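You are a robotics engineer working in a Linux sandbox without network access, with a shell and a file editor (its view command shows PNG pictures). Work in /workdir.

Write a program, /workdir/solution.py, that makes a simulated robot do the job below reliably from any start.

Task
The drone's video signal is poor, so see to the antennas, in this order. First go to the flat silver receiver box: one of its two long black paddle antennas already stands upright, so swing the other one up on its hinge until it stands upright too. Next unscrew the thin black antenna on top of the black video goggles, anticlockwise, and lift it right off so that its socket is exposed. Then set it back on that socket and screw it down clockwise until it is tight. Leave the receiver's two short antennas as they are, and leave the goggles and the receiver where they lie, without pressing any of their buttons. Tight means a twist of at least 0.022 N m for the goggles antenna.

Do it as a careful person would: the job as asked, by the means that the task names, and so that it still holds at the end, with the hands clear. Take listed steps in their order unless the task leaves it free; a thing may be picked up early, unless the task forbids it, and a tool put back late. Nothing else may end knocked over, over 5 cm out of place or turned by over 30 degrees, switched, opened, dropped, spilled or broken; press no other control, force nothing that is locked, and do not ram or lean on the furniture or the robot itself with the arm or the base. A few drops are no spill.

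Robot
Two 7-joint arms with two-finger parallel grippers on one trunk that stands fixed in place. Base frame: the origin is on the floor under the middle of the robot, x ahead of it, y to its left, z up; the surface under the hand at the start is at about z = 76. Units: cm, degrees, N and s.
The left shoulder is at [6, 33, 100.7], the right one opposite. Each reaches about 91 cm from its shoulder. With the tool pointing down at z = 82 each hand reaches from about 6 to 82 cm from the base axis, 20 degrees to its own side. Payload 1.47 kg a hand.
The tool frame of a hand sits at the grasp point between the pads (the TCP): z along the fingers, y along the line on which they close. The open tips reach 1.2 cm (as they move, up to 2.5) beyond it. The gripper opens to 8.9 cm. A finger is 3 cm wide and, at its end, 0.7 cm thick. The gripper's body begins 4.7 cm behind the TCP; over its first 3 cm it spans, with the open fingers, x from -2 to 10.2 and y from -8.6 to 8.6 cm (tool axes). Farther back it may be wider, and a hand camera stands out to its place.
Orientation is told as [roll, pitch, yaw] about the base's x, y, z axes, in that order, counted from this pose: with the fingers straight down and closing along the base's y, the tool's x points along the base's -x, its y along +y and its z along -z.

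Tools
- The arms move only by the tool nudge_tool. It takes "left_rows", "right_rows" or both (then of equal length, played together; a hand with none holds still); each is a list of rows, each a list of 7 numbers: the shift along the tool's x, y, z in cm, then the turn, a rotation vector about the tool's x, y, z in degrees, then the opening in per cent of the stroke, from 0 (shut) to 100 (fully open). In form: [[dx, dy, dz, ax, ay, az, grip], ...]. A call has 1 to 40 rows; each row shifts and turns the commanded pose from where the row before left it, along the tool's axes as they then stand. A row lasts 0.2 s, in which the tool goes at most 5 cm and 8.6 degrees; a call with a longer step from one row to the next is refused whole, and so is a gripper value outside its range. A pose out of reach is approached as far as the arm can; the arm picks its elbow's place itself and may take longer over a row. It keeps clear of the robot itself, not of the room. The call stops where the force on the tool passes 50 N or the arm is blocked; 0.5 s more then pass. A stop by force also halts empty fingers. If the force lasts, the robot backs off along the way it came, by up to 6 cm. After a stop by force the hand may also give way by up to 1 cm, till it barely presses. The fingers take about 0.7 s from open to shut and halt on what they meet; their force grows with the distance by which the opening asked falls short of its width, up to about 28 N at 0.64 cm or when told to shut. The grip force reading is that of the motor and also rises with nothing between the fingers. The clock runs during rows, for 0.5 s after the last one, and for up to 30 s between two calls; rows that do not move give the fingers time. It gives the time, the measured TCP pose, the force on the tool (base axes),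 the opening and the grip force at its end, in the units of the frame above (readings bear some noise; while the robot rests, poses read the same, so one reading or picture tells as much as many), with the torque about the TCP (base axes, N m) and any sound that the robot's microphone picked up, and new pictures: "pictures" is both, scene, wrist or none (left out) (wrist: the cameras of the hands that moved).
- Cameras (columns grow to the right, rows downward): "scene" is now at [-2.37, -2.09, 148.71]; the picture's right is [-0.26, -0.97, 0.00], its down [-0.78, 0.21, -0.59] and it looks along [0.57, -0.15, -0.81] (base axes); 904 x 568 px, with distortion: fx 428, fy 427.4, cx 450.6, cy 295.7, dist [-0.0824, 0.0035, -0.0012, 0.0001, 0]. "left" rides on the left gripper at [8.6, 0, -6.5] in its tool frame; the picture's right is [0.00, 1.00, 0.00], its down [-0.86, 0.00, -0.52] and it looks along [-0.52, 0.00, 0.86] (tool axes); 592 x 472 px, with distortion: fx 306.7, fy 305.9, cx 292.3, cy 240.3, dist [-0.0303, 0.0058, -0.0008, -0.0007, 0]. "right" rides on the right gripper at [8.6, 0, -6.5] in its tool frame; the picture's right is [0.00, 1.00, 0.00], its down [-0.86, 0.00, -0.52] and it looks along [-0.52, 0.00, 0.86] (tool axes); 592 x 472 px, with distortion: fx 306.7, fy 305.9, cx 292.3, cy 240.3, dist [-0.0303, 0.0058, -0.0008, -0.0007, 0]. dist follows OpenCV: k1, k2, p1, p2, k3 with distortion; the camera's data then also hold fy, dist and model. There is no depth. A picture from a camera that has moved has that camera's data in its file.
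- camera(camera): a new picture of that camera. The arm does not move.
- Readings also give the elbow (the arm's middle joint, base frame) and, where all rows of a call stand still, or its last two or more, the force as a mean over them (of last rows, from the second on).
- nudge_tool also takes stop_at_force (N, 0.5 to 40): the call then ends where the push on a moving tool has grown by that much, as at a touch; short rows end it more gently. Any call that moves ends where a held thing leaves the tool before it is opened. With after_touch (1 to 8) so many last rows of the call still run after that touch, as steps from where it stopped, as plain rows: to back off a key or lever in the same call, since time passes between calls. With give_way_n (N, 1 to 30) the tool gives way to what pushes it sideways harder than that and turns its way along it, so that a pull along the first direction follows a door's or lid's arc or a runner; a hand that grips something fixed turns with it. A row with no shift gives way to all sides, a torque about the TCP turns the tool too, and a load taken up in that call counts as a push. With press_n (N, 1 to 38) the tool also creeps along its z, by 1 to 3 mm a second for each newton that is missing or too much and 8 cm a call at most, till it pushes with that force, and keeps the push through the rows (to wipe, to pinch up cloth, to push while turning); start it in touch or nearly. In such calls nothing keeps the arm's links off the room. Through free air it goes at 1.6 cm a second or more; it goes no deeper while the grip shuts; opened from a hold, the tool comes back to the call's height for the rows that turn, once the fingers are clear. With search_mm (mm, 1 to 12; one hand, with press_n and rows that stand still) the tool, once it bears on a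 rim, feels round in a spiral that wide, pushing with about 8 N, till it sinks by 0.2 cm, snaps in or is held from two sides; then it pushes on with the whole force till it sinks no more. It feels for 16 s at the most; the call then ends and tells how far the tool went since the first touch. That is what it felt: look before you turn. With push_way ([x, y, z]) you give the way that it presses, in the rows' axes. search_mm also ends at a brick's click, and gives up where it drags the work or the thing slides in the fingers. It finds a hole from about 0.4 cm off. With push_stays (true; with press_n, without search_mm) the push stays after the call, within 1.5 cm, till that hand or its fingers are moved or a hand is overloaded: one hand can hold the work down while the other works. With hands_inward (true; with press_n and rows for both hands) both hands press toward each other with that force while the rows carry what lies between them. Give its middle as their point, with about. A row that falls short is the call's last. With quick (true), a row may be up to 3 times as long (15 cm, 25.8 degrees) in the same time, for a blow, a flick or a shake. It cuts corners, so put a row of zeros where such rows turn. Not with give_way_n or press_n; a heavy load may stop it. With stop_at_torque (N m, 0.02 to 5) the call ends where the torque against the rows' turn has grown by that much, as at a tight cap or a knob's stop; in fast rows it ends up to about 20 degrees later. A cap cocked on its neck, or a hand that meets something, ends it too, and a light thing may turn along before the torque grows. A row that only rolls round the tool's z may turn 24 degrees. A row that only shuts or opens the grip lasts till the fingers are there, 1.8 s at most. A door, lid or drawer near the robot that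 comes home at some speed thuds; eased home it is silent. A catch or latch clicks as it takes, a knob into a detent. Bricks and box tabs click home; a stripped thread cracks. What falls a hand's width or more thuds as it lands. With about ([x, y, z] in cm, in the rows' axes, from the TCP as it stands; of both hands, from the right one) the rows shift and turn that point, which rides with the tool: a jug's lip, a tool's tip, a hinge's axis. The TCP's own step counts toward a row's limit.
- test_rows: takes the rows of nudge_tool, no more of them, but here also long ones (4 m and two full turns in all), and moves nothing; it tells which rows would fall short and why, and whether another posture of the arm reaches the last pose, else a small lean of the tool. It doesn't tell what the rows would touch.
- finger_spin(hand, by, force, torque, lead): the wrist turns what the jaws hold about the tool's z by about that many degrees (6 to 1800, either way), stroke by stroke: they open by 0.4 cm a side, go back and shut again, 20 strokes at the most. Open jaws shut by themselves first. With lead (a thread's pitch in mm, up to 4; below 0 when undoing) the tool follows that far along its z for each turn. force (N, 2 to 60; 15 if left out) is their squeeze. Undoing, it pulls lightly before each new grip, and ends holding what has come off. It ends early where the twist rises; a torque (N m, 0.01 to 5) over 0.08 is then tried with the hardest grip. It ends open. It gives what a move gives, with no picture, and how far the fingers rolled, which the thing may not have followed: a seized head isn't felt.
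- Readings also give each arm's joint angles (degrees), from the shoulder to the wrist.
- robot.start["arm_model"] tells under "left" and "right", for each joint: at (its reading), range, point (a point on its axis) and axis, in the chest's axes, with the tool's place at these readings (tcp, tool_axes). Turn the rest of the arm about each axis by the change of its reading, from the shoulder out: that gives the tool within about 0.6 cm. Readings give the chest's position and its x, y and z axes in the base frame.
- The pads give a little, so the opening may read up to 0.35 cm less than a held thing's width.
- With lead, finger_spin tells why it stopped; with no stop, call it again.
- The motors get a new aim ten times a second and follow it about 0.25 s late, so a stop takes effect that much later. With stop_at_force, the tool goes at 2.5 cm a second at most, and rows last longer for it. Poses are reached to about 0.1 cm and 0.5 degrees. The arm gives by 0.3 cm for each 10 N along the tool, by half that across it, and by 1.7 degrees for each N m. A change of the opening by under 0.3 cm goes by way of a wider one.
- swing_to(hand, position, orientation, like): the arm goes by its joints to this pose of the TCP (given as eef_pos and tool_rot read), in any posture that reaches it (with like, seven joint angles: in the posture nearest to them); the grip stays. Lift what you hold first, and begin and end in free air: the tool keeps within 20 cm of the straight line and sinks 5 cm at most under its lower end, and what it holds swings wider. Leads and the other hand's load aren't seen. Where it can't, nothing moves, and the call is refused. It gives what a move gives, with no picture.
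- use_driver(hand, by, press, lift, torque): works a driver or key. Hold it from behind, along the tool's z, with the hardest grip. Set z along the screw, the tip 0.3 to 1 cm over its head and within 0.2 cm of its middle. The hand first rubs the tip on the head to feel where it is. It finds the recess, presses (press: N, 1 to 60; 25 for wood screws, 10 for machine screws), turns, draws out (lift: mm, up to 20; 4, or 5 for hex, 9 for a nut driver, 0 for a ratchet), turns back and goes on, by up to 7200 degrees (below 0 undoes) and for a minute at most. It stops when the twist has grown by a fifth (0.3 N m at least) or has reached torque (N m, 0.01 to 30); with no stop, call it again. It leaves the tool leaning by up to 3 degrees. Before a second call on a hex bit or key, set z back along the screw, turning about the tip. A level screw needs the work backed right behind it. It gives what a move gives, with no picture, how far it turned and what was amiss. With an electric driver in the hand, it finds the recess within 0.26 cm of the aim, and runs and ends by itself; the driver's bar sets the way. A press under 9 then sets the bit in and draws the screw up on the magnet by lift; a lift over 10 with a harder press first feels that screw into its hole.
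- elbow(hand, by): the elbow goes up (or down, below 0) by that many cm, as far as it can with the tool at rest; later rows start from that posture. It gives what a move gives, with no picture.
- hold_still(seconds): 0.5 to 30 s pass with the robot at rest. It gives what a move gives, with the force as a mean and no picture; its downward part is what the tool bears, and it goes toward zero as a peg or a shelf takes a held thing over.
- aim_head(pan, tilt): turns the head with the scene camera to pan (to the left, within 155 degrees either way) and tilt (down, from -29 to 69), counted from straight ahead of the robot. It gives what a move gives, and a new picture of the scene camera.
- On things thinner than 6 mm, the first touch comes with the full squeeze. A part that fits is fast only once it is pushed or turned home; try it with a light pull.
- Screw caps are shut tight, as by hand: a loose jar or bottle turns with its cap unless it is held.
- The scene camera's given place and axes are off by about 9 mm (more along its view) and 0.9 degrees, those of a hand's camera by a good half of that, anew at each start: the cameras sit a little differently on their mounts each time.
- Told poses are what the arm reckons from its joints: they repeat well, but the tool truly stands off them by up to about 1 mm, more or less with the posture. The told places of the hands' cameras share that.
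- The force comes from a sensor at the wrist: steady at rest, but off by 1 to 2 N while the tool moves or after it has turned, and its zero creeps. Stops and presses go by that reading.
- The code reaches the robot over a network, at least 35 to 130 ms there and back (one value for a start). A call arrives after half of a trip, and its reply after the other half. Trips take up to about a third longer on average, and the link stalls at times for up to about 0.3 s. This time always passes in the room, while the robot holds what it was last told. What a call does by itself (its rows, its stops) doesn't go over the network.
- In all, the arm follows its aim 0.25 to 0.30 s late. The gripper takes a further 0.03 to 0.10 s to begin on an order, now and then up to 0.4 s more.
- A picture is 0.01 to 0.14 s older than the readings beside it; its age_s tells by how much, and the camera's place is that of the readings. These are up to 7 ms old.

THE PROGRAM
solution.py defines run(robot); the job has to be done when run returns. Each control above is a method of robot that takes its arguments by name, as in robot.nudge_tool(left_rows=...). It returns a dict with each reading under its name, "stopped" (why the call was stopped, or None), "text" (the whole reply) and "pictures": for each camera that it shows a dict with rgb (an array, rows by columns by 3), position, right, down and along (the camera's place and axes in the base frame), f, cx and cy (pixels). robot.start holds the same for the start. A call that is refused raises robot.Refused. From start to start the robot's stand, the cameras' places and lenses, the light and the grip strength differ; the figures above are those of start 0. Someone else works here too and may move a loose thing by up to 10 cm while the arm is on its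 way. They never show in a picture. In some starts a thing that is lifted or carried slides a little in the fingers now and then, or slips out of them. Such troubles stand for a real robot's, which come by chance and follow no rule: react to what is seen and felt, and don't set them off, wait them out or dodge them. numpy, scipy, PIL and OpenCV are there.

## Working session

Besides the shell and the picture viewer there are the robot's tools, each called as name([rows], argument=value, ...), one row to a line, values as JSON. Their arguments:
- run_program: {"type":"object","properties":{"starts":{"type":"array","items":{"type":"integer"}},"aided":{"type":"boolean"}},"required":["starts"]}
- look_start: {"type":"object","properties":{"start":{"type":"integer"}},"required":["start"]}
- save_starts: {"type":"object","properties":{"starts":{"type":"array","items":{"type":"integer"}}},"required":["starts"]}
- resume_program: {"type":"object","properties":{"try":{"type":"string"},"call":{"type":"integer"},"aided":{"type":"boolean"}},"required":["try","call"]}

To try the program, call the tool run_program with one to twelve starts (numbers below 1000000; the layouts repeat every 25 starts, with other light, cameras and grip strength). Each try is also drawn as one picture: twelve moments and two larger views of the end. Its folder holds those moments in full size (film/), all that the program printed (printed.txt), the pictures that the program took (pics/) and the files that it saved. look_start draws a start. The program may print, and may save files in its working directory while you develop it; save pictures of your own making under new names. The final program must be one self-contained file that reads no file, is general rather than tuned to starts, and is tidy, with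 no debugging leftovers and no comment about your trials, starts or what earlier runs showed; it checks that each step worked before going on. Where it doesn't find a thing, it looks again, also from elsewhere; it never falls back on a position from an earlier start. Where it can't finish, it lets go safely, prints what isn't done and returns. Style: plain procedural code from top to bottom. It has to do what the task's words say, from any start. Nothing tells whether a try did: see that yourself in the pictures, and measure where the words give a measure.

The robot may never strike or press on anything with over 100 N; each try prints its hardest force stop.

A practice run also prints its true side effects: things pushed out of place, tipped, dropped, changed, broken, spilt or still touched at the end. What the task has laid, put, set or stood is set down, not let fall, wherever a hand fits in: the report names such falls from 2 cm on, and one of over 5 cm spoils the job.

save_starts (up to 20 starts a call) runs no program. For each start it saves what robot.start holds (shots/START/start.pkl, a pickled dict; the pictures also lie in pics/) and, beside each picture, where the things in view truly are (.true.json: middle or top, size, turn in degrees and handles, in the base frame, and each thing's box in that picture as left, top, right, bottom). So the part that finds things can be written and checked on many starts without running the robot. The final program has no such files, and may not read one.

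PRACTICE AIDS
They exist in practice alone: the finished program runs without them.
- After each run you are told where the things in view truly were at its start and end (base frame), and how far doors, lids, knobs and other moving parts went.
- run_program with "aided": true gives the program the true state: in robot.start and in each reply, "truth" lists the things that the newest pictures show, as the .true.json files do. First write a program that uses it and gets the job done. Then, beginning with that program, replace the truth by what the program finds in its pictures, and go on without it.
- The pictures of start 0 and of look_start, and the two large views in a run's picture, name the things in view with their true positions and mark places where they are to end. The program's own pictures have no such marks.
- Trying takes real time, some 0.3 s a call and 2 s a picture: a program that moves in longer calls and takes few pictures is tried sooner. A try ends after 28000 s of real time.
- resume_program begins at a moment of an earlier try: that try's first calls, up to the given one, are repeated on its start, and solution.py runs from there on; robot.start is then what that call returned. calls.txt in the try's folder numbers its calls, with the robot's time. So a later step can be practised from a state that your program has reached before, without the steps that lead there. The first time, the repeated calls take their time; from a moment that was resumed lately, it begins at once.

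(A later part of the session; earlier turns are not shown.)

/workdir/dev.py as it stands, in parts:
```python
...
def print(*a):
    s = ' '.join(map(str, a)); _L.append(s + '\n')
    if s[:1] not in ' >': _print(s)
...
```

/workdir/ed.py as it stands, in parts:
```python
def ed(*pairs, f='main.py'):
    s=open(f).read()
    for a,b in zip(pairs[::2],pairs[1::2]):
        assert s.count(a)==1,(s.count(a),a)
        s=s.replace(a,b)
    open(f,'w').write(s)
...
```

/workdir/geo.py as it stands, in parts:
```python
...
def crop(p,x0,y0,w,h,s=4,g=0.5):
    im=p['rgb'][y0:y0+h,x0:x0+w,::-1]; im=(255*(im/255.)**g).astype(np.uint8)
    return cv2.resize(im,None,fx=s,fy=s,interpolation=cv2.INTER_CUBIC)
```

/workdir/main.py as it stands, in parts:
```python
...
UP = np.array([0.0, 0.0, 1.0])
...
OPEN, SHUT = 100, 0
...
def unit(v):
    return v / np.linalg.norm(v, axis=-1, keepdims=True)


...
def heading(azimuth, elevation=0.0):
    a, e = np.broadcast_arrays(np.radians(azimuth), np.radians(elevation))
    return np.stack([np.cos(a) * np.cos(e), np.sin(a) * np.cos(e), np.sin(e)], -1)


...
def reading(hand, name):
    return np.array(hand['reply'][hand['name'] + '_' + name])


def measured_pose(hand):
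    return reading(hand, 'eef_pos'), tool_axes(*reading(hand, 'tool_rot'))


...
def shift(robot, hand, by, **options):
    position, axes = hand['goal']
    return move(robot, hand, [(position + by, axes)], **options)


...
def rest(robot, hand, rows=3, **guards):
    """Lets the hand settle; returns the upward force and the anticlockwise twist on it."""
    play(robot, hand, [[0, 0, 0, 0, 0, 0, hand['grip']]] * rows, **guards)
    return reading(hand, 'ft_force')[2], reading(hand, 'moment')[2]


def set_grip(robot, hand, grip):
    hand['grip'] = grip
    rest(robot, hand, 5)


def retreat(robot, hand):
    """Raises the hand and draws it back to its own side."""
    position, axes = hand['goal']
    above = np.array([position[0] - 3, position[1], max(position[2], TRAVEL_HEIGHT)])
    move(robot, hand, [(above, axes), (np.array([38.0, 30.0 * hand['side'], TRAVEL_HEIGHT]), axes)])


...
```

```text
truly, at the start (base frame, cm): first receiver paddle antenna middle [63.6, 31.1, 78.7], turned to 13.7 degrees (shut 14.0, open 90.0); video goggles middle [48.1, -27.3, 80.3], turned -79.0 degrees; goggles antenna middle [54.1, -21.6, 88.5], turned -79.0 degrees; goggles search button middle [53.4, -20.5, 84.3], slid to -0.0 (shut 0.0, open 0.1); front left motor middle [68.7, 23.7, 97.0], turned to -0.0 degrees (shut 0.0, open 360.0); first goggles side strap middle [34.6, -21.2, 77.7], its own corners [[40.1, -20.1, 79.5], [38.8, -20.2, 81.6], [30.7, -26.9, 76.3], [33.1, -26.9, 76.3]], 59% lying open; goggles top strap middle [37.6, -29.0, 80.2], its own corners [[39.8, -29.6, 84.3], [39.7, -27.2, 84.3], [34.7, -28.6, 76.3], [35.2, -30.9, 76.3]], 61% lying open; second receiver paddle antenna middle [62.7, 22.0, 83.9], turned to 90.0 degrees (shut 13.0, open 90.0);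 goggles band down button middle [55.3, -29.2, 84.2], slid to -0.0 (shut 0.0, open 0.1); front right motor middle [68.7, -22.3, 97.0], turned to -0.0 degrees (shut 0.0, open 360.0); video receiver middle [56.0, 20.6, 77.0], turned -66.0 degrees; goggles channel down button middle [55.6, -30.7, 84.2], slid to -0.0 (shut 0.0, open 0.1); first receiver stub antenna middle [56.7, 26.8, 77.2], turned to -0.0 degrees (shut 0.0, open 90.0); camera record button middle [65.9, 2.7, 90.6], slid to -0.0 (shut 0.0, open 0.1); camera power button middle [68.1, -2.7, 90.6], slid to -0.0 (shut 0.0, open 0.1); goggles head pad middle [32.7, -29.9, 76.3], turned -87.0 degrees
truly, at the end (base frame, cm): first receiver paddle antenna middle [61.4, 25.0, 83.7], turned to 87.2 degrees (shut 14.0, open 90.0); video goggles middle [48.3, -26.8, 80.3], turned -81.0 degrees; goggles antenna middle [53.5, -21.1, 88.5], turned 45.0 degrees; goggles top strap middle [37.8, -28.4, 80.2], its own corners [[39.9, -28.9, 84.3], [39.9, -26.5, 84.3], [34.8, -28.2, 76.3], [35.5, -30.5, 76.3]], 58% lying open; goggles band up button middle [54.9, -25.9, 84.2], slid to -0.0 (shut 0.0, open 0.1); goggles channel up button middle [54.6, -24.7, 84.2], slid to -0.0 (shut 0.0, open 0.1); goggles power button middle [54.4, -23.6, 84.2], slid to -0.0 (shut 0.0, open 0.1); goggles search button middle [53.7, -20.2, 84.3], slid to -0.0 (shut 0.0, open 0.1); second goggles side strap middle [37.9, -37.0, 77.4], its own corners [[42.0, -37.1, 81.5], [43.4, -36.1, 79.8], [33.9, -32.4, 76.3], [31.6, -33.1, 76.3]], 79% lying open; first goggles side strap middle [34.8, -21.1, 77.7], its own corners [[40.5, -19.5, 79.5], [39.2, -19.4, 81.6], [30.7, -26.8, 76.3], [33.1, -26.7, 76.3]], 59% lying open; goggles head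 pad middle [32.9, -29.7, 76.4], turned -82.0 degrees; front left motor middle [68.7, 23.7, 97.0], turned to -0.0 degrees (shut 0.0, open 360.0); front right motor middle [68.7, -22.3, 97.0], turned to -0.0 degrees (shut 0.0, open 360.0); second receiver paddle antenna middle [62.6, 21.6, 83.9], turned to 90.0 degrees (shut 13.0, open 90.0); first receiver stub antenna middle [56.7, 26.5, 77.2], turned to -0.0 degrees (shut 0.0, open 90.0); video receiver middle [55.8, 20.3, 77.0], turned -67.0 degrees
truly, parts that move: first receiver paddle antenna turns from 14 (shut) to 90 (open) degrees: 13.7 at the start, 13.7 to 89.4 on the way, 87.2 at the end; goggles search button slides from 0 (shut) to 1 (open) mm: -0 at the start, -0 to -0 on the way, -0 at the end; front left motor turns from 0 (shut) to 360 (open) degrees: -0 at the start, -0 to -0 on the way, -0 at the end; second receiver paddle antenna turns from 13 (shut) to 90 (open) degrees: 90 at the start, 90 to 90 on the way, 90 at the end; goggles band down button slides from 0 (shut) to 1 (open) mm: -0 at the start, -0 to -0 on the way, -0 at the end; front right motor turns from 0 (shut) to 360 (open) degrees: -0 at the start, -0 to -0 on the way, -0 at the end; goggles channel down button slides from 0 (shut) to 1 (open) mm: -0 at the start, -0 to -0 on the way, -0 at the end; first receiver stub antenna turns from 0 (shut) to 90 (open) degrees: -0 at the start, -0 to -0 on the way, -0 at the end
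The antenna is tight at 0.046 N m.

start 42: the program ran to its end; ended at 353 s after 251 calls; force stops 0; side effects: none; picture: runs/021_start42/film.png
truly, at the start (base frame, cm): first receiver paddle antenna middle [63.6, 26.1, 78.7], turned to 13.7 degrees (shut 14.0, open 90.0); video goggles middle [48.1, -32.3, 80.3], turned -79.0 degrees; goggles antenna middle [54.1, -26.6, 88.5], turned -79.0 degrees; goggles search button middle [53.4, -25.5, 84.3], slid to -0.0 (shut 0.0, open 0.1); goggles power button middle [54.1, -28.8, 84.2], slid to -0.0 (shut 0.0, open 0.1); front right motor middle [68.7, -27.3, 97.0], turned to -0.0 degrees (shut 0.0, open 360.0); goggles channel up button middle [54.4, -30.0, 84.2], slid to -0.0 (shut 0.0, open 0.1); goggles band up button middle [54.7, -31.1, 84.2], slid to -0.0 (shut 0.0, open 0.1); goggles menu button middle [54.9, -32.2, 84.2], slid to -0.0 (shut 0.0, open 0.1); goggles band down button middle [55.3, -34.2, 84.2], slid to -0.0 (shut 0.0, open 0.1); goggles channel down button middle [55.6, -35.7, 84.2], slid to -0.0 (shut 0.0, open 0.1); transmitter power button middle [68.2, -23.3, 81.7], slid to -0.0 (shut 0.0, open 0.1); transmitter bind button middle [68.6, -22.0, 81.7], slid to -0.0 (shut 0.0, open 0.1); transmitter beeper button middle [69.0, -20.7, 81.7], slid to -0.0 (shut 0.0, open 0.1); transmitter calibrate button middle [69.4, -19.3, 81.7], slid to -0.0 (shut 0.0, open 0.1); action camera middle [68.1, -4.3, 90.1], turned -90.0 degrees
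truly, at the end (base frame, cm): first receiver paddle antenna middle [61.4, 19.7, 83.7], turned to 89.7 degrees (shut 14.0, open 90.0); video goggles middle [48.3, -31.7, 80.3], turned -79.0 degrees; goggles antenna middle [53.3, -25.8, 88.5], turned 47.0 degrees; goggles top strap middle [37.7, -33.6, 80.2], its own corners [[40.0, -34.1, 84.3], [39.9, -31.7, 84.3], [34.8, -33.3, 76.3], [35.4, -35.6, 76.3]], 62% lying open; goggles search button middle [53.5, -24.9, 84.3], slid to -0.0 (shut 0.0, open 0.1); first goggles side strap middle [34.7, -26.1, 77.7], its own corners [[40.3, -24.6, 79.5], [39.0, -24.7, 81.6], [30.7, -31.8, 76.3], [33.1, -31.8, 76.3]], 61% lying open; goggles head pad middle [32.8, -34.7, 76.4], turned -84.0 degrees; front right motor middle [68.7, -27.3, 97.0], turned to -0.0 degrees (shut 0.0, open 360.0); second goggles side strap middle [37.9, -41.9, 77.4], its own corners [[42.4, -42.2, 81.5], [43.8, -41.2, 79.8], [33.8, -37.5, 76.3], [31.5, -38.1, 76.3]], 76% lying open; front left motor middle [68.7, 18.7, 97.0], turned to -0.0 degrees (shut 0.0, open 360.0); second receiver paddle antenna middle [62.7, 16.6, 83.9], turned to 90.0 degrees (shut 13.0, open 90.0); first receiver stub antenna middle [56.7, 21.5, 77.2], turned to -0.0 degrees (shut 0.0, open 90.0); video receiver middle [55.9, 15.3, 77.0], turned -67.0 degrees; transmitter power button middle [68.2, -23.3, 81.7], slid to -0.0 (shut 0.0, open 0.1); transmitter bind button middle [68.6, -22.0, 81.7], slid to -0.0 (shut 0.0, open 0.1); transmitter beeper button middle [69.0, -20.7, 81.7], slid to -0.0 (shut 0.0, open 0.1)
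truly, parts that move: first receiver paddle antenna turns from 14 (shut) to 90 (open) degrees: 13.7 at the start, 13.7 to 89.7 on the way, 89.7 at the end; goggles search button slides from 0 (shut) to 1 (open) mm: -0 at the start, -0 to -0 on the way, -0 at the end; goggles power button slides from 0 (shut) to 1 (open) mm: -0 at the start, -0 to -0 on the way, -0 at the end; front right motor turns from 0 (shut) to 360 (open) degrees: -0 at the start, -0 to -0 on the way, -0 at the end; goggles channel up button slides from 0 (shut) to 1 (open) mm: -0 at the start, -0 to -0 on the way, -0 at the end; goggles band up button slides from 0 (shut) to 1 (open) mm: -0 at the start, -0 to -0 on the way, -0 at the end; goggles menu button slides from 0 (shut) to 1 (open) mm: -0 at the start, -0 to -0 on the way, -0 at the end; goggles band down button slides from 0 (shut) to 1 (open) mm: -0 at the start, -0 to -0 on the way, -0 at the end
The antenna is tight at 0.045 N m.

start 43: the program ran to its end; ended at 346 s after 250 calls; force stops 0; side effects: none; picture: runs/021_start43/film.png
truly, at the start (base frame, cm): first receiver paddle antenna middle [68.6, 26.1, 78.7], turned to 13.7 degrees (shut 14.0, open 90.0); video goggles middle [53.1, -32.3, 80.3], turned -79.0 degrees; goggles antenna middle [59.1, -26.6, 88.5], turned -79.0 degrees; front left motor middle [73.7, 18.7, 97.0], turned to -0.0 degrees (shut 0.0, open 360.0); first goggles side strap middle [39.6, -26.2, 77.7], its own corners [[45.1, -25.1, 79.5], [43.8, -25.2, 81.6], [35.7, -31.9, 76.3], [38.1, -31.9, 76.3]], 59% lying open; goggles search button middle [58.4, -25.5, 84.3], slid to -0.0 (shut 0.0, open 0.1); second receiver paddle antenna middle [67.7, 17.0, 83.9],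 turned to 90.0 degrees (shut 13.0, open 90.0); video receiver middle [61.0, 15.6, 77.0], turned -66.0 degrees; goggles top strap middle [42.6, -34.0, 80.2], its own corners [[44.8, -34.6, 84.3], [44.7, -32.2, 84.3], [39.7, -33.6, 76.3], [40.2, -35.9, 76.3]], 61% lying open; first receiver stub antenna middle [61.7, 21.8, 77.2], turned to -0.0 degrees (shut 0.0, open 90.0); camera record button middle [70.9, -2.3, 90.6], slid to -0.0 (shut 0.0, open 0.1); goggles head pad middle [37.7, -34.9, 76.3], turned -87.0 degrees; second receiver stub antenna middle [66.2, 12.1, 77.2], turned to -0.0 degrees (shut 0.0, open 90.0); camera power button middle [73.1, -7.7, 90.6], slid to -0.0 (shut 0.0, open 0.1); goggles band down button middle [60.3, -34.2, 84.2], slid to -0.0 (shut 0.0, open 0.1); action camera middle [73.1, -4.3, 90.1], turned -90.0 degrees
truly, at the end (base frame, cm): first receiver paddle antenna middle [66.4, 19.7, 83.7], turned to 88.8 degrees (shut 14.0, open 90.0); video goggles middle [53.5, -31.9, 80.3], turned -80.0 degrees; goggles top strap middle [42.8, -33.5, 80.3], its own corners [[45.1, -34.1, 84.3], [45.1, -31.7, 84.3], [39.8, -33.3, 76.4], [40.4, -35.6, 76.4]], 66% lying open; goggles antenna middle [58.5, -26.1, 88.5], turned 46.0 degrees; first goggles side strap middle [39.8, -26.1, 77.7], its own corners [[45.6, -24.6, 79.5], [44.3, -24.6, 81.6], [35.7, -31.8, 76.3], [38.1, -31.8, 76.4]], 61% lying open; goggles head pad middle [37.8, -34.7, 76.4], turned -83.0 degrees; second goggles side strap middle [42.8, -41.9, 77.4], its own corners [[47.3, -42.2, 81.5], [48.7, -41.2, 79.8], [38.8, -37.5, 76.4], [36.5, -38.1, 76.3]], 74% lying open; front right motor middle [73.7, -27.3, 97.0], turned to -0.0 degrees (shut 0.0, open 360.0); front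 left motor middle [73.7, 18.7, 97.0], turned to -0.0 degrees (shut 0.0, open 360.0); first receiver stub antenna middle [61.7, 21.4, 77.2], turned to -0.0 degrees (shut 0.0, open 90.0); second receiver paddle antenna middle [67.6, 16.5, 83.9], turned to 90.0 degrees (shut 13.0, open 90.0); video receiver middle [60.9, 15.2, 77.0], turned -67.0 degrees; transmitter power button middle [73.2, -23.3, 81.7], slid to -0.0 (shut 0.0, open 0.1); transmitter bind button middle [73.6, -22.0, 81.7], slid to -0.0 (shut 0.0, open 0.1)
truly, parts that move: first receiver paddle antenna turns from 14 (shut) to 90 (open) degrees: 13.7 at the start, 13.7 to 88.8 on the way, 88.8 at the end; front left motor turns from 0 (shut) to 360 (open) degrees: -0 at the start, -0 to -0 on the way, -0 at the end; goggles search button slides from 0 (shut) to 1 (open) mm: -0 at the start, -0 to -0 on the way, -0 at the end; second receiver paddle antenna turns from 13 (shut) to 90 (open) degrees: 90 at the start, 90 to 90 on the way, 90 at the end; first receiver stub antenna turns from 0 (shut) to 90 (open) degrees: -0 at the start, -0 to -0 on the way, -0 at the end; camera record button slides from 0 (shut) to 1 (open) mm: -0 at the start, -0 to -0 on the way, -0 at the end; second receiver stub antenna turns from 0 (shut) to 90 (open) degrees: -0 at the start, -0 to -0 on the way, -0 at the end; camera power button slides from 0 (shut) to 1 (open) mm: -0 at the start, -0 to -0 on the way, -0 at the end
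The antenna is tight at 0.033 N m.

start 44: the program ran to its end; ended at 349 s after 252 calls; force stops 0; side effects: none; picture: runs/021_start44/film.png
truly, at the start (base frame, cm): first receiver paddle antenna middle [63.6, 31.1, 78.7], turned to 13.7 degrees (shut 14.0, open 90.0); video goggles middle [48.1, -27.3, 80.3], turned -79.0 degrees; goggles antenna middle [54.1, -21.6, 88.5], turned -79.0 degrees; goggles search button middle [53.4, -20.5, 84.3], slid to -0.0 (shut 0.0, open 0.1); first goggles side strap middle [34.6, -21.2, 77.7], its own corners [[40.1, -20.1, 79.5], [38.8, -20.2, 81.6], [30.7, -26.9, 76.3], [33.1, -26.9, 76.3]], 59% lying open; goggles top strap middle [37.6, -29.0, 80.2], its own corners [[39.8, -29.6, 84.3], [39.7, -27.2, 84.3], [34.7, -28.6, 76.3], [35.2, -30.9, 76.3]], 61% lying open; front left motor middle [68.7, 23.7, 97.0], turned to -0.0 degrees (shut 0.0, open 360.0); second receiver paddle antenna middle [62.7, 22.0, 83.9], turned to 90.0 degrees (shut 13.0, open 90.0); goggles band down button middle [55.3, -29.2, 84.2], slid to -0.0 (shut 0.0, open 0.1); video receiver middle [56.0, 20.6, 77.0], turned -66.0 degrees; front right motor middle [68.7, -22.3, 97.0], turned to -0.0 degrees (shut 0.0, open 360.0); first receiver stub antenna middle [56.7, 26.8, 77.2], turned to -0.0 degrees (shut 0.0, open 90.0); goggles channel down button middle [55.6, -30.7, 84.2], slid to -0.0 (shut 0.0, open 0.1); camera record button middle [65.9, 2.7, 90.6], slid to -0.0 (shut 0.0, open 0.1); camera power button middle [68.1, -2.7, 90.6], slid to -0.0 (shut 0.0, open 0.1); goggles head pad middle [32.7, -29.9, 76.3], turned -87.0 degrees
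truly, at the end (base frame, cm): first receiver paddle antenna middle [61.5, 24.8, 83.7], turned to 89.7 degrees (shut 14.0, open 90.0); video goggles middle [48.4, -26.9, 80.3], turned -76.0 degrees; goggles antenna middle [53.1, -20.8, 88.5], turned 45.0 degrees; goggles top strap middle [37.7, -29.1, 80.3], its own corners [[40.3, -29.8, 84.3], [40.1, -27.4, 84.3], [34.7, -28.6, 76.4], [35.2, -30.9, 76.4]], 66% lying open; goggles menu button middle [55.2, -26.5, 84.2], slid to -0.0 (shut 0.0, open 0.1); goggles band up button middle [54.9, -25.4, 84.2], slid to -0.0 (shut 0.0, open 0.1); goggles channel up button middle [54.6, -24.3, 84.2], slid to -0.0 (shut 0.0, open 0.1); goggles power button middle [54.2, -23.2, 84.2], slid to -0.0 (shut 0.0, open 0.1); goggles search button middle [53.3, -19.8, 84.3], slid to -0.0 (shut 0.0, open 0.1); second goggles side strap middle [37.7, -36.8, 77.4], its own corners [[43.1, -37.7, 81.5], [44.4, -36.6, 79.8], [33.6, -32.7, 76.3], [31.2, -33.2, 76.3]], 75% lying open; first goggles side strap middle [34.6, -21.3, 77.7], its own corners [[40.0, -20.3, 79.5], [38.7, -20.4, 81.6], [30.7, -26.9, 76.3], [33.1, -26.9, 76.3]], 60% lying open; goggles head pad middle [32.7, -29.9, 76.4], turned -87.0 degrees; front left motor middle [68.7, 23.7, 97.0], turned to -0.0 degrees (shut 0.0, open 360.0); front right motor middle [68.7, -22.3, 97.0], turned to -0.0 degrees (shut 0.0, open 360.0); second receiver paddle antenna middle [62.8, 21.6, 83.9], turned to 90.0 degrees (shut 13.0, open 90.0); first receiver stub antenna middle [56.8, 26.6, 77.2], turned to -0.0 degrees (shut 0.0, open 90.0)
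truly, parts that move: first receiver paddle antenna turns from 14 (shut) to 90 (open) degrees: 13.7 at the start, 13.7 to 89.7 on the way, 89.7 at the end; goggles search button slides from 0 (shut) to 1 (open) mm: -0 at the start, -0 to -0 on the way, -0 at the end; front left motor turns from 0 (shut) to 360 (open) degrees: -0 at the start, -0 to -0 on the way, -0 at the end; second receiver paddle antenna turns from 13 (shut) to 90 (open) degrees: 90 at the start, 90 to 90 on the way, 90 at the end; goggles band down button slides from 0 (shut) to 1 (open) mm: -0 at the start, -0 to -0 on the way, -0 at the end; front right motor turns from 0 (shut) to 360 (open) degrees: -0 at the start, -0 to -0 on the way, -0 at the end; first receiver stub antenna turns from 0 (shut) to 90 (open) degrees: -0 at the start, -0 to -0 on the way, -0 at the end; goggles channel down button slides from 0 (shut) to 1 (open) mm: -0 at the start, -0 to -0 on the way, -0 at the end
The antenna is tight at 0.066 N m.
```

```bash
cd /workdir && ls runs/021_start41/pics | head -40 && sed -n 18,48p runs/021_start41/calls.txt | cut -c1-260; cat dev.py; cat lg.sh
```

```text
000_left.json
000_left.png
000_right.json
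000_right.png
000_scene.json
000_scene.png
006_right.json
006_right.png
009_right.json
009_right.png
018_left.json
018_left.png
024_left.json
024_left.png
028_left.json
028_left.png
032_left.json
032_left.png
035_left.json
035_left.png
042_left.json
042_left.png
056_left.json
056_left.png
060_left.json
060_left.png
063_left.json
063_left.png
068_right.json
068_right.png
072_right.json
072_right.png
077_right.json
077_right.png
080_right.json
080_right.png
084_right.json
084_right.png
088_right.json
088_right.png
18 24.1 s nudge_tool
19 25.0 s nudge_tool
20 25.1 s camera
21 32.6 s nudge_tool
22 33.4 s nudge_tool
23 33.5 s camera
24 40.1 s nudge_tool
25 41.0 s nudge_tool
26 41.0 s camera
27 42.9 s nudge_tool
28 43.7 s nudge_tool
29 43.8 s camera
30 45.2 s test_rows
31 47.6 s nudge_tool
32 50.2 s nudge_tool
33 51.1 s nudge_tool
34 51.1 s camera
35 55.2 s nudge_tool
36 63.0 s nudge_tool
37 64.1 s nudge_tool
38 66.3 s nudge_tool
39 68.5 s nudge_tool
40 71.4 s nudge_tool
41 73.6 s swing_to
42 80.2 s nudge_tool
43 81.0 s nudge_tool
44 81.1 s camera
45 87.8 s nudge_tool
46 88.6 s nudge_tool
47 88.7 s camera
48 90.5 s nudge_tool


# ---- practice logging
import pickle, time, traceback
np.set_printoptions(precision=2, suppress=True, linewidth=160)
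_L = []; _print = print
def print(*a):
    s = ' '.join(map(str, a)); _L.append(s + '\n')
    if s[:1] not in ' >': _print(s)
_SH = []; _T = {}
class _Spy:
    def __init__(s, r): s.r = r; s.start = r.start; s.Refused = r.Refused; s.n = 0; s.last = r.start
    def __getattr__(s, name):
        def call(**kw):
            r = getattr(s.r, name)(**kw); s.n += 1
            if name == 'camera':
                c = kw['camera']
                _SH.append(dict(n=s.n, cam=c, pic=r['pictures'][c], truth=r.get('truth'), r={k: v for k, v in s.last.items() if k not in ('pictures', 'truth', 'arm_model')}))
                print(f'  #{s.n} pic[{len(_SH)-1}] {c}')
                for t in r.get('truth') or []:
                    d = {k: t[k] for k in ('centre', 'yaw', 'tilt', 'foot_top_z', 'now') if k in t}
                    if _T.get(t['name'], None if t['name'] in ('goggles antenna', 'video receiver') else d) != d and 'strap' not in t['name']: print('      TRUTH', t['name'], *d.values())
                    _T[t['name']] = d
            elif name == 'test_rows': print('  test', r['text'][:150])
            else:
                s.last = r
                h = kw.get('hand') or ('left' if 'left_rows' in kw else 'right')
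                extra = [l for l in r['text'].split('\n') if l and not l.startswith(('left', 'right', 'chest', 'clock', 'head'))]
                print(f'  #{s.n}', h[0], len(kw.get(h + '_rows', [])), *(r[h + '_' + k] for k in ('eef_pos', 'tool_rot', 'ft_force')), r[h + '_moment'][2], 'w', r[h + '_width'], r['stopped'] or '', extra or '')
            return r
        return call
def _trace(name):
    f = globals()[name]
    def g(*a, **k):
        out = f(*a, **k)
        print('>', name, out if name != 'reconcile' else (out, a[0][0]['mount']['eye']))
        return out
    globals()[name] = g
for _n in ('climb', 'reconcile', 'comes_off', 'socket_shows', 'grasp_antenna', 'survey', 'unscrew', 'screw_down', 'set_on_socket'):
    if _n in globals(): _trace(_n)
_look = look
def look(robot, hand):
    v = _look(robot, hand); _SH[-1]['mount'] = hand['mount']; return v
_run = run
def run(robot):
    try: _run(_Spy(robot))
    except Exception: print(traceback.format_exc())
    pickle.dump(_SH, open('shots.pkl', 'wb'))
    open('log.txt', 'w').write(''.join(_L))
#!/bin/bash
# lg.sh RUN FROM TO
sed -n "/^  #$2 /,/^  #$3 /p" runs/$1/log.txt | grep -v ' [lr] 1 .*w 8.8\|pic\[\|button\|stub\|switch\|second rec\|^ *\.$' | sed 's/np.float64//; s/array//; s/TRUTH //; s/, / /g; s/  */ /g' | cut -c1-${4:-130}
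```

```bash
cd /workdir && cat > exp3.py <<'EOF'


def run(robot):
    hand = dict(name='left', side=1, reply=robot.start, grip=SHUT, mount={})
    hand['goal'] = measured_pose(hand)
    def show(tag):
        r = robot.camera(camera='left'); r2 = robot.camera(camera='scene')
        t = {t['name']: t for t in (r.get('truth') or []) + (r2.get('truth') or [])}
        p = t.get('first receiver paddle antenna', {}); q = t.get('video receiver', {})
        print(tag, reading(hand, 'eef_pos'), reading(hand, 'tool_rot'), reading(hand, 'ft_force'), p.get('now'), p.get('centre'), q.get('centre'), q.get('yaw'))
    show('end of arc')
    outward = hand['goal'][1][:, 1] * [1, 1, 0]; outward = unit(outward)
    azimuth = np.degrees(np.arctan2(outward[1], outward[0]))
    back = 12 * heading(azimuth + 90) + 5 * UP
    shift(robot, hand, 2 * outward, step=1); show('out')
    shift(robot, hand, back); show('back')
    set_grip(robot, hand, OPEN); show('open')
    retreat(robot, hand); show('retreat')
EOF
cat main.py exp3.py > solution.py
```

```text
(no output)
```

resume_program(try="021_start41", call=36, aided=true)

```text
start 41: the program ran to its end; ended at 71 s after 14 calls; force stops 0; side effects: none; picture: runs/022_start41/film.png
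truly, at the start (base frame, cm): first receiver paddle antenna middle [63.6, 31.1, 78.7], turned to 13.7 degrees (shut 14.0, open 90.0); video goggles middle [48.1, -27.3, 80.3], turned -79.0 degrees; goggles antenna middle [54.1, -21.6, 88.5], turned -79.0 degrees; goggles search button middle [53.4, -20.5, 84.3], slid to -0.0 (shut 0.0, open 0.1); front left motor middle [68.7, 23.7, 97.0], turned to -0.0 degrees (shut 0.0, open 360.0); first goggles side strap middle [34.6, -21.2, 77.7], its own corners [[40.1, -20.1, 79.5], [38.8, -20.2, 81.6], [30.7, -26.9, 76.3], [33.1, -26.9, 76.3]], 59% lying open; goggles top strap middle [37.6, -29.0, 80.2], its own corners [[39.8, -29.6, 84.3], [39.7, -27.2, 84.3], [34.7, -28.6, 76.3], [35.2, -30.9, 76.3]], 61% lying open; second receiver paddle antenna middle [62.7, 22.0, 83.9], turned to 90.0 degrees (shut 13.0, open 90.0); goggles band down button middle [55.3, -29.2, 84.2], slid to -0.0 (shut 0.0, open 0.1); front right motor middle [68.7, -22.3, 97.0], turned to -0.0 degrees (shut 0.0, open 360.0); video receiver middle [56.0, 20.6, 77.0], turned -66.0 degrees; goggles channel down button middle [55.6, -30.7, 84.2], slid to -0.0 (shut 0.0, open 0.1); first receiver stub antenna middle [56.7, 26.8, 77.2], turned to -0.0 degrees (shut 0.0, open 90.0); camera record button middle [65.9, 2.7, 90.6], slid to -0.0 (shut 0.0, open 0.1); camera power button middle [68.1, -2.7, 90.6], slid to -0.0 (shut 0.0, open 0.1); goggles head pad middle [32.7, -29.9, 76.3], turned -87.0 degrees
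truly, at the end (base frame, cm): first receiver paddle antenna middle [61.4, 24.9, 83.7], turned to 87.6 degrees (shut 14.0, open 90.0); video goggles middle [48.1, -27.3, 80.3], turned -79.0 degrees; goggles antenna middle [54.1, -21.6, 88.5], turned -79.0 degrees; goggles top strap middle [37.6, -29.0, 80.2], its own corners [[39.8, -29.6, 84.3], [39.7, -27.2, 84.3], [34.7, -28.6, 76.3], [35.2, -30.9, 76.3]], 61% lying open; goggles channel up button middle [54.4, -25.0, 84.2], slid to -0.0 (shut 0.0, open 0.1); goggles power button middle [54.1, -23.8, 84.2], slid to -0.0 (shut 0.0, open 0.1); goggles band down button middle [55.3, -29.2, 84.2], slid to -0.0 (shut 0.0, open 0.1); goggles channel down button middle [55.6, -30.7, 84.2], slid to -0.0 (shut 0.0, open 0.1); goggles search button middle [53.4, -20.5, 84.3], slid to -0.0 (shut 0.0, open 0.1); second goggles side strap middle [37.4, -37.1, 77.4], its own corners [[42.1, -37.7, 81.5], [43.5, -36.7, 79.8], [33.5, -32.7, 76.3], [31.2, -33.2, 76.3]], 76% lying open; first goggles side strap middle [34.6, -21.2, 77.7], its own corners [[40.1, -20.1, 79.5], [38.8, -20.2, 81.6], [30.7, -26.9, 76.3], [33.1, -26.9, 76.3]], 59% lying open; goggles head pad middle [32.7, -29.9, 76.3], turned -87.0 degrees; front left motor middle [68.7, 23.7, 97.0], turned to -0.0 degrees (shut 0.0, open 360.0); front right motor middle [68.7, -22.3, 97.0], turned to -0.0 degrees (shut 0.0, open 360.0); second receiver paddle antenna middle [62.6, 21.6, 83.9], turned to 90.0 degrees (shut 13.0, open 90.0); first receiver stub antenna middle [56.6, 26.5, 77.2], turned to -0.0 degrees (shut 0.0, open 90.0)
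truly, parts that move: first receiver paddle antenna turns from 14 (shut) to 90 (open) degrees: 13.7 at the start, 13.7 to 89.4 on the way, 87.6 at the end; goggles search button slides from 0 (shut) to 1 (open) mm: -0 at the start, -0 to -0 on the way, -0 at the end; front left motor turns from 0 (shut) to 360 (open) degrees: -0 at the start, -0 to -0 on the way, -0 at the end; second receiver paddle antenna turns from 13 (shut) to 90 (open) degrees: 90 at the start, 90 to 90 on the way, 90 at the end; goggles band down button slides from 0 (shut) to 1 (open) mm: -0 at the start, -0 to -0 on the way, -0 at the end; front right motor turns from 0 (shut) to 360 (open) degrees: -0 at the start, -0 to -0 on the way, -0 at the end; goggles channel down button slides from 0 (shut) to 1 (open) mm: -0 at the start, -0 to -0 on the way, -0 at the end; first receiver stub antenna turns from 0 (shut) to 90 (open) degrees: -0 at the start, -0 to -0 on the way, -0 at the end
end of arc [61.15 26.22 90.98] [ -0.1 -30.  -20.2] [-0.1 -0.2 -0.1] 89.3 [61.3, 24.8, 83.7] [55.8, 20.3, 77.0] -67.0
out [61.87 28.11 90.98] [ -0.1 -30.  -20.2] [ 0.  -0.1  0. ] 87.6 [61.4, 24.9, 83.7] [55.8, 20.3, 77.0] -67.0
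back [50.54 32.22 95.98] [  0.  -30.1 -20.2] [ 0.1 -0.5 -0.1] 87.6 [61.4, 24.9, 83.7] [55.8, 20.3, 77.0] -67.0
open [50.58 32.24 95.97] [ -0.1 -30.  -20.2] [ 0.1 -0.1 -0.3] 87.6 [61.4, 24.9, 83.7] [55.8, 20.3, 77.0] -67.0
retreat [ 37.99  29.97 108.01] [  0.  -30.  -20.1] [ 0.  -0.2 -0.3] 87.6 [61.4, 24.9, 83.7] [55.8, 20.3, 77.0] -67.0
```

```bash
cd /workdir && ls runs/022_start41/pics && python3 -c "
from PIL import Image
import glob
fs=sorted(glob.glob('runs/022_start41/pics/*_left.png'))[-5:-3]
ss=sorted(glob.glob('runs/022_start41/pics/*_scene.png'))[-5:-3]
print(fs,ss)
W=Image.new('RGB',(1200,1000))
for i,f in enumerate(fs): W.paste(Image.open(f).crop((196,180,396,380)).resize((600,600),Image.LANCZOS).point(lambda v:int(255*(v/255)**0.6)),(600*i,0))
for i,f in enumerate(ss): W.paste(Image.open(f).resize((600,377)),(600*i,610))
W.save('v.png')"
```

```text
047_left.json
047_left.png
048_scene.json
048_scene.png
050_left.json
050_left.png
051_scene.json
051_scene.png
053_left.json
053_left.png
054_scene.json
054_scene.png
056_left.json
056_left.png
057_scene.json
057_scene.png
059_left.json
059_left.png
060_scene.json
060_scene.png
['runs/022_start41/pics/047_left.png', 'runs/022_start41/pics/050_left.png'] ['runs/022_start41/pics/048_scene.png', 'runs/022_start41/pics/051_scene.png']
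```

View /workdir/v.png

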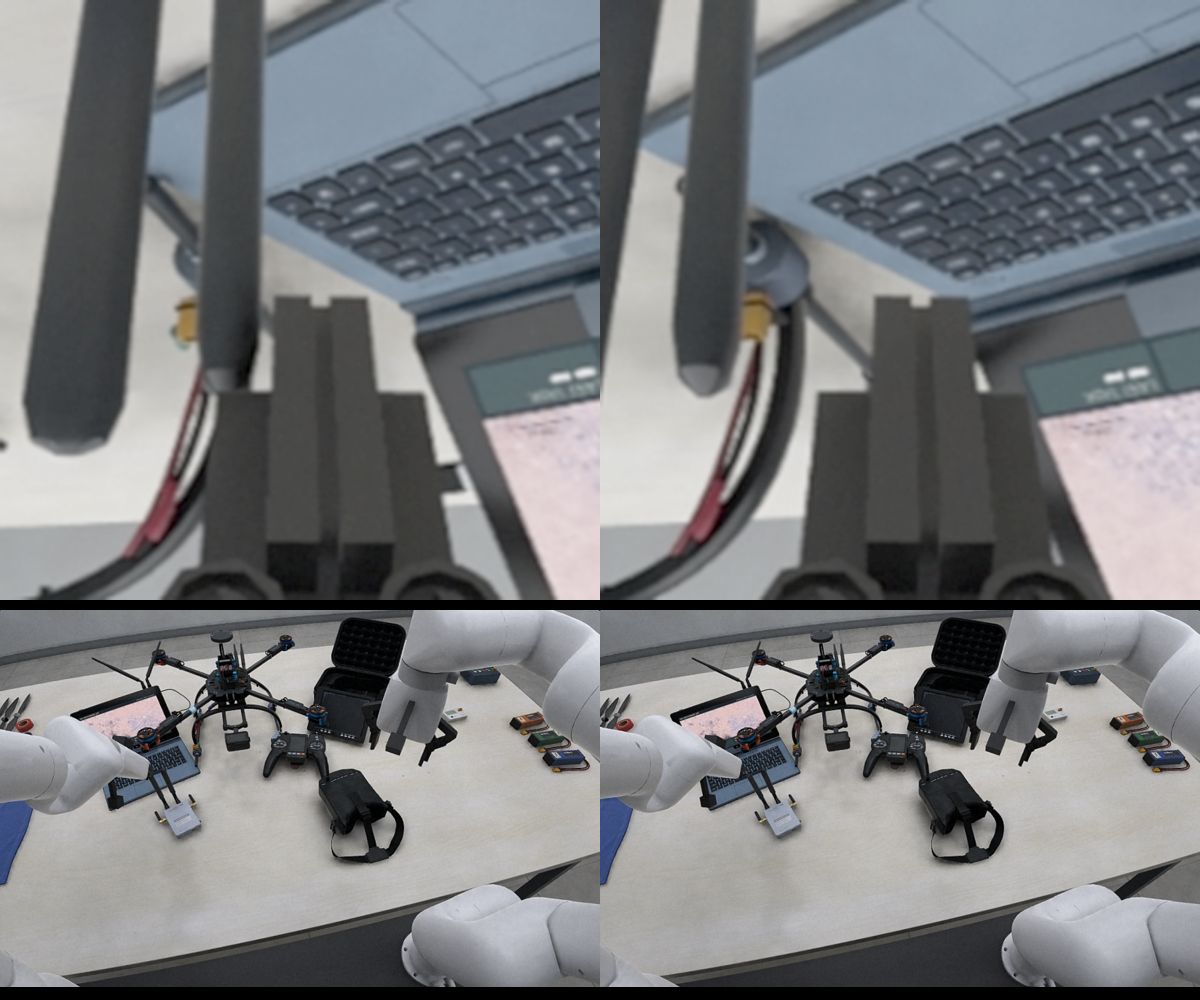

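```bash
cd /workdir && sed -i 's/shift(robot, hand, 2 \* outward, step=1); show/shift(robot, hand, 2 * (outward - hand["goal"][1][:, 2]), step=1); show/' exp3.py && cat main.py exp3.py > solution.py
```

```text
(no output)
```

resume_program(try="021_start41", call=36, aided=true)

```text
start 41: the program ran to its end; ended at 73 s after 14 calls; force stops 0; side effects: none; picture: runs/023_start41/film.png
truly, at the start (base frame, cm): first receiver paddle antenna middle [63.6, 31.1, 78.7], turned to 13.7 degrees (shut 14.0, open 90.0); video goggles middle [48.1, -27.3, 80.3], turned -79.0 degrees; goggles antenna middle [54.1, -21.6, 88.5], turned -79.0 degrees; goggles search button middle [53.4, -20.5, 84.3], slid to -0.0 (shut 0.0, open 0.1); front left motor middle [68.7, 23.7, 97.0], turned to -0.0 degrees (shut 0.0, open 360.0); first goggles side strap middle [34.6, -21.2, 77.7], its own corners [[40.1, -20.1, 79.5], [38.8, -20.2, 81.6], [30.7, -26.9, 76.3], [33.1, -26.9, 76.3]], 59% lying open; goggles top strap middle [37.6, -29.0, 80.2], its own corners [[39.8, -29.6, 84.3], [39.7, -27.2, 84.3], [34.7, -28.6, 76.3], [35.2, -30.9, 76.3]], 61% lying open; second receiver paddle antenna middle [62.7, 22.0, 83.9], turned to 90.0 degrees (shut 13.0, open 90.0); goggles band down button middle [55.3, -29.2, 84.2], slid to -0.0 (shut 0.0, open 0.1); front right motor middle [68.7, -22.3, 97.0], turned to -0.0 degrees (shut 0.0, open 360.0); video receiver middle [56.0, 20.6, 77.0], turned -66.0 degrees; goggles channel down button middle [55.6, -30.7, 84.2], slid to -0.0 (shut 0.0, open 0.1); first receiver stub antenna middle [56.7, 26.8, 77.2], turned to -0.0 degrees (shut 0.0, open 90.0); camera record button middle [65.9, 2.7, 90.6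], slid to -0.0 (shut 0.0, open 0.1); camera power button middle [68.1, -2.7, 90.6], slid to -0.0 (shut 0.0, open 0.1); goggles head pad middle [32.7, -29.9, 76.3], turned -87.0 degrees
truly, at the end (base frame, cm): first receiver paddle antenna middle [61.3, 24.8, 83.7], turned to 89.3 degrees (shut 14.0, open 90.0); video goggles middle [48.1, -27.3, 80.3], turned -79.0 degrees; goggles antenna middle [54.1, -21.6, 88.5], turned -79.0 degrees; goggles top strap middle [37.6, -29.0, 80.2], its own corners [[39.8, -29.6, 84.3], [39.7, -27.2, 84.3], [34.7, -28.6, 76.3], [35.2, -30.9, 76.3]], 61% lying open; goggles power button middle [54.1, -23.8, 84.2], slid to -0.0 (shut 0.0, open 0.1); goggles band down button middle [55.3, -29.2, 84.2], slid to -0.0 (shut 0.0, open 0.1); goggles channel down button middle [55.6, -30.7, 84.2], slid to -0.0 (shut 0.0, open 0.1); goggles search button middle [53.4, -20.5, 84.3], slid to -0.0 (shut 0.0, open 0.1); second goggles side strap middle [37.4, -37.1, 77.4], its own corners [[42.1, -37.7, 81.5], [43.5, -36.7, 79.8], [33.5, -32.7, 76.3], [31.2, -33.2, 76.3]], 76% lying open; first goggles side strap middle [34.6, -21.2, 77.7], its own corners [[40.1, -20.1, 79.5], [38.8, -20.2, 81.6], [30.7, -26.9, 76.3], [33.1, -26.9, 76.3]], 59% lying open; goggles head pad middle [32.7, -29.9, 76.3], turned -87.0 degrees; front left motor middle [68.7, 23.7, 97.0], turned to -0.0 degrees (shut 0.0, open 360.0); front right motor middle [68.7, -22.3, 97.0], turned to -0.0 degrees (shut 0.0, open 360.0); second receiver paddle antenna middle [62.6, 21.6, 83.9], turned to 90.0 degrees (shut 13.0, open 90.0); first receiver stub antenna middle [56.7, 26.5, 77.2], turned to -0.0 degrees (shut 0.0, open 90.0); video receiver middle [55.8, 20.3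, 77.0], turned -67.0 degrees
truly, parts that move: first receiver paddle antenna turns from 14 (shut) to 90 (open) degrees: 13.7 at the start, 13.7 to 89.4 on the way, 89.3 at the end; goggles search button slides from 0 (shut) to 1 (open) mm: -0 at the start, -0 to -0 on the way, -0 at the end; front left motor turns from 0 (shut) to 360 (open) degrees: -0 at the start, -0 to -0 on the way, -0 at the end; second receiver paddle antenna turns from 13 (shut) to 90 (open) degrees: 90 at the start, 90 to 90 on the way, 90 at the end; goggles band down button slides from 0 (shut) to 1 (open) mm: -0 at the start, -0 to -0 on the way, -0 at the end; front right motor turns from 0 (shut) to 360 (open) degrees: -0 at the start, -0 to -0 on the way, -0 at the end; goggles channel down button slides from 0 (shut) to 1 (open) mm: -0 at the start, -0 to -0 on the way, -0 at the end; first receiver stub antenna turns from 0 (shut) to 90 (open) degrees: -0 at the start, -0 to -0 on the way, -0 at the end
end of arc [61.15 26.22 90.98] [ -0.1 -30.  -20.2] [-0.1 -0.2 -0.1] 89.3 [61.3, 24.8, 83.7] [55.8, 20.3, 77.0] -67.0
out [60.86 28.52 92.7 ] [ -0.1 -30.  -20.1] [-0.3 -0.6 -0.3] 89.3 [61.3, 24.8, 83.7] [55.8, 20.3, 77.0] -67.0
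back [49.63 32.6  97.76] [ -0.1 -30.  -20.2] [ 0.1 -0.3 -0.3] 89.3 [61.3, 24.8, 83.7] [55.8, 20.3, 77.0] -67.0
open [49.61 32.57 97.75] [ -0.1 -29.9 -20.2] [-0.1 -0.1 -0.3] 89.3 [61.3, 24.8, 83.7] [55.8, 20.3, 77.0] -67.0
retreat [ 37.98  30.01 108.  ] [  0.1 -30.  -20.1] [ 0.   0.  -0.5] 89.3 [61.3, 24.8, 83.7] None None
```

```bash
cd /workdir && cat ed.py && python3 - <<'EOF'
from ed import *
ed("        shift(robot, hand, 2 * outward, step=1)\n", "        shift(robot, hand, 2 * (outward - hand['goal'][1][:, 2]), step=1)  # rising, so as not to drag it back\n")
EOF
grep -n "drag it back" main.py; grep -n camera runs/021_start41/calls.txt | tail -16 | tr '\n' ';'; sed -n 112,135p runs/021_start41/calls.txt | tr '\n' ';'; cat exp2.py | head -50
```

```text
def ed(*pairs, f='main.py'):
    s=open(f).read()
    for a,b in zip(pairs[::2],pairs[1::2]):
        assert s.count(a)==1,(s.count(a),a)
        s=s.replace(a,b)
    open(f,'w').write(s)
def fn(name,new,f='main.py'):
    import re
    s=open(f).read()
    m=re.search(r'^def %s\(.*?(?=\n\n\n|\Z)'%name,s,re.S|re.M); assert m,name
    s=s[:m.start()]+new.strip('\n')+s[m.end():]
    s=re.sub(r'\n{4,}','\n\n\n',s).rstrip('\n')+'\n'
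    open(f,'w').write(s)
413:        shift(robot, hand, 2 * (outward - hand['goal'][1][:, 2]), step=1)  # rising, so as not to drag it back
44:44 81.1 s camera;47:47 88.7 s camera;50:50 91.5 s camera;54:54 97.3 s camera;57:57 103.0 s camera;61:61 108.5 s camera;64:64 113.1 s camera;67:67 115.4 s camera;71:71 120.3 s camera;82:82 139.1 s camera;93:93 159.2 s camera;104:104 179.4 s camera;116:116 197.3 s camera;119:119 200.9 s camera;150:150 240.7 s camera;178:178 274.6 s camera;112 194.3 s nudge_tool;113 195.2 s nudge_tool;114 196.4 s nudge_tool;115 197.2 s nudge_tool;116 197.3 s camera;117 199.9 s nudge_tool;118 200.8 s nudge_tool;119 200.9 s camera;120 204.2 s nudge_tool;121 207.4 s nudge_tool;122 209.3 s nudge_tool;123 210.5 s nudge_tool;124 211.6 s nudge_tool;125 212.6 s nudge_tool;126 213.6 s nudge_tool;127 214.7 s nudge_tool;128 215.7 s nudge_tool;129 216.7 s nudge_tool;130 217.8 s nudge_tool;131 218.8 s nudge_tool;132 219.8 s nudge_tool;133 220.9 s nudge_tool;134 221.9 s nudge_tool;135 222.9 s nudge_tool;

def run(robot):
    hand = dict(name='right', side=-1, reply=robot.start, grip=SHUT, mount={})
    hand['goal'] = measured_pose(hand)
    def truth():
        T = {t['name']: t for t in robot.camera(camera='right')['truth']}
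        a, g = T['goggles antenna'], T['video goggles']
        return f"ant y{a['yaw']} f{a['foot_top_z']} gog {g['centre'][:2]} {g['yaw']}"
    for press, n in ((3, 26), (8, 6)):
        for i in range(n):
            play(robot, hand, [[0, 0, 0, 0, 0, 1, 0]] * (2 if i < 10 and press == 3 else 1), press_n=press)
            r = hand['reply']
            extra = [l for l in r['text'].split('\n') if l and not l.startswith(('left', 'right', 'chest', 'clock', 'head'))]
            print(r['clock'], reading(hand, 'tool_rot')[2], reading(hand, 'eef_pos')[2], reading(hand, 'ft_force')[2], reading(hand, 'moment')[2], r['stopped'] or '', extra if i in (0, n - 1) or 'crack' in r['text'] else '')
        print(truth(), rest(robot, hand), reading(hand, 'eef_pos')[2])
    set_grip(robot, hand, OPEN)
    print(rest(robot, hand), reading(hand, 'eef_pos')[2], truth())
```

```bash
cd /workdir && cat > exp4.py <<'EOF'


def run(robot):
    hand = dict(name='right', side=-1, reply=robot.start, grip=SHUT, mount={})
    rest(robot, hand, 1)
    hand['goal'] = measured_pose(hand)
    print(hand['goal'][0], reading(hand, 'tool_rot'), reading(hand, 'width'))
    set_grip(robot, hand, 13)
    print([l for l in hand['reply']['text'].split('\n') if l and not l.startswith(('left', 'right', 'chest', 'clock', 'head'))])
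    set_grip(robot, hand, SHUT)
    print(reading(hand, 'width'))
    T = {t['name']: t for c in ('right', 'scene') for t in robot.camera(camera=c)['truth']}
    print(T.get('goggles antenna'))
EOF
cat main.py exp4.py > solution.py
```

```text
(no output)
```

resume_program(try="021_start41", call=118, aided=true)

```text
start 41: the program ran to its end; ended at 205 s after 5 calls; force stops 0; side effects: goggles antenna tipped; picture: runs/024_start41/film.png
truly, at the start (base frame, cm): first receiver paddle antenna middle [63.6, 31.1, 78.7], turned to 13.7 degrees (shut 14.0, open 90.0); video goggles middle [48.1, -27.3, 80.3], turned -79.0 degrees; goggles antenna middle [54.1, -21.6, 88.5], turned -79.0 degrees; goggles search button middle [53.4, -20.5, 84.3], slid to -0.0 (shut 0.0, open 0.1); front left motor middle [68.7, 23.7, 97.0], turned to -0.0 degrees (shut 0.0, open 360.0); first goggles side strap middle [34.6, -21.2, 77.7], its own corners [[40.1, -20.1, 79.5], [38.8, -20.2, 81.6], [30.7, -26.9, 76.3], [33.1, -26.9, 76.3]], 59% lying open; goggles top strap middle [37.6, -29.0, 80.2], its own corners [[39.8, -29.6, 84.3], [39.7, -27.2, 84.3], [34.7, -28.6, 76.3], [35.2, -30.9, 76.3]], 61% lying open; second receiver paddle antenna middle [62.7, 22.0, 83.9], turned to 90.0 degrees (shut 13.0, open 90.0); goggles band down button middle [55.3, -29.2, 84.2], slid to -0.0 (shut 0.0, open 0.1); front right motor middle [68.7, -22.3, 97.0], turned to -0.0 degrees (shut 0.0, open 360.0); video receiver middle [56.0, 20.6, 77.0], turned -66.0 degrees; goggles channel down button middle [55.6, -30.7, 84.2], slid to -0.0 (shut 0.0, open 0.1); first receiver stub antenna middle [56.7, 26.8, 77.2], turned to -0.0 degrees (shut 0.0, open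 90.0); camera record button middle [65.9, 2.7, 90.6], slid to -0.0 (shut 0.0, open 0.1); camera power button middle [68.1, -2.7, 90.6], slid to -0.0 (shut 0.0, open 0.1); goggles head pad middle [32.7, -29.9, 76.3], turned -87.0 degrees
truly, at the end (base frame, cm): first receiver paddle antenna middle [61.4, 25.0, 83.7], turned to 87.2 degrees (shut 14.0, open 90.0); video goggles middle [48.3, -27.1, 80.3], turned -79.0 degrees; goggles search button middle [53.5, -20.3, 84.3], slid to -0.0 (shut 0.0, open 0.1); goggles power button middle [54.2, -23.7, 84.2], slid to -0.0 (shut 0.0, open 0.1); goggles channel up button middle [54.5, -24.8, 84.2], slid to -0.0 (shut 0.0, open 0.1); goggles band up button middle [54.8, -25.9, 84.2], slid to -0.0 (shut 0.0, open 0.1); goggles menu button middle [55.0, -27.1, 84.2], slid to -0.0 (shut 0.0, open 0.1); goggles band down button middle [55.4, -29.0, 84.2], slid to -0.0 (shut 0.0, open 0.1); goggles channel down button middle [55.7, -30.5, 84.2], slid to -0.0 (shut 0.0, open 0.1); front right motor middle [68.7, -22.3, 97.0], turned to -0.0 degrees (shut 0.0, open 360.0); transmitter power button middle [68.2, -18.3, 81.7], slid to -0.0 (shut 0.0, open 0.1); transmitter bind button middle [68.6, -17.0, 81.7], slid to -0.0 (shut 0.0, open 0.1); transmitter beeper button middle [69.0, -15.7, 81.7], slid to -0.0 (shut 0.0, open 0.1); pitch stick middle [71.7, -23.7, 83.0], turned to 0.0 degrees (shut 0.0, open 25.0); transmitter calibrate button middle [69.4, -14.3, 81.7], slid to -0.0 (shut 0.0, open 0.1); roll gimbal middle [71.7, -23.6, 81.1], turned to -0.0 degrees (shut 0.0, open 25.0)
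truly, parts that move: first receiver paddle antenna turns from 14 (shut) to 90 (open) degrees: 13.7 at the start, 13.7 to 89.4 on the way, 87.2 at the end; goggles search button slides from 0 (shut) to 1 (open) mm: -0 at the start, -0 to -0 on the way, -0 at the end; front left motor turns from 0 (shut) to 360 (open) degrees: -0 at the start, -0 to -0 on the way, -0 at the end; second receiver paddle antenna turns from 13 (shut) to 90 (open) degrees: 90 at the start, 90 to 90 on the way, 90 at the end; goggles band down button slides from 0 (shut) to 1 (open) mm: -0 at the start, -0 to -0 on the way, -0 at the end; front right motor turns from 0 (shut) to 360 (open) degrees: -0 at the start, -0 to -0 on the way, -0 at the end; goggles channel down button slides from 0 (shut) to 1 (open) mm: -0 at the start, -0 to -0 on the way, -0 at the end; first receiver stub antenna turns from 0 (shut) to 90 (open) degrees: -0 at the start, -0 to -0 on the way, -0 at the end
[ 53.63 -21.66  94.13] [  0.1  -0.1 -30.2] 1.08
['heard: thud']
0.0
{'name': 'goggles antenna', 'centre': [56.7, -24.0, 76.5], 'size': [1.2, 2.3, 7.9], 'yaw': -9.0, 'tilt': 92, 'foot_top_z': [75.6, 77.4]}
```

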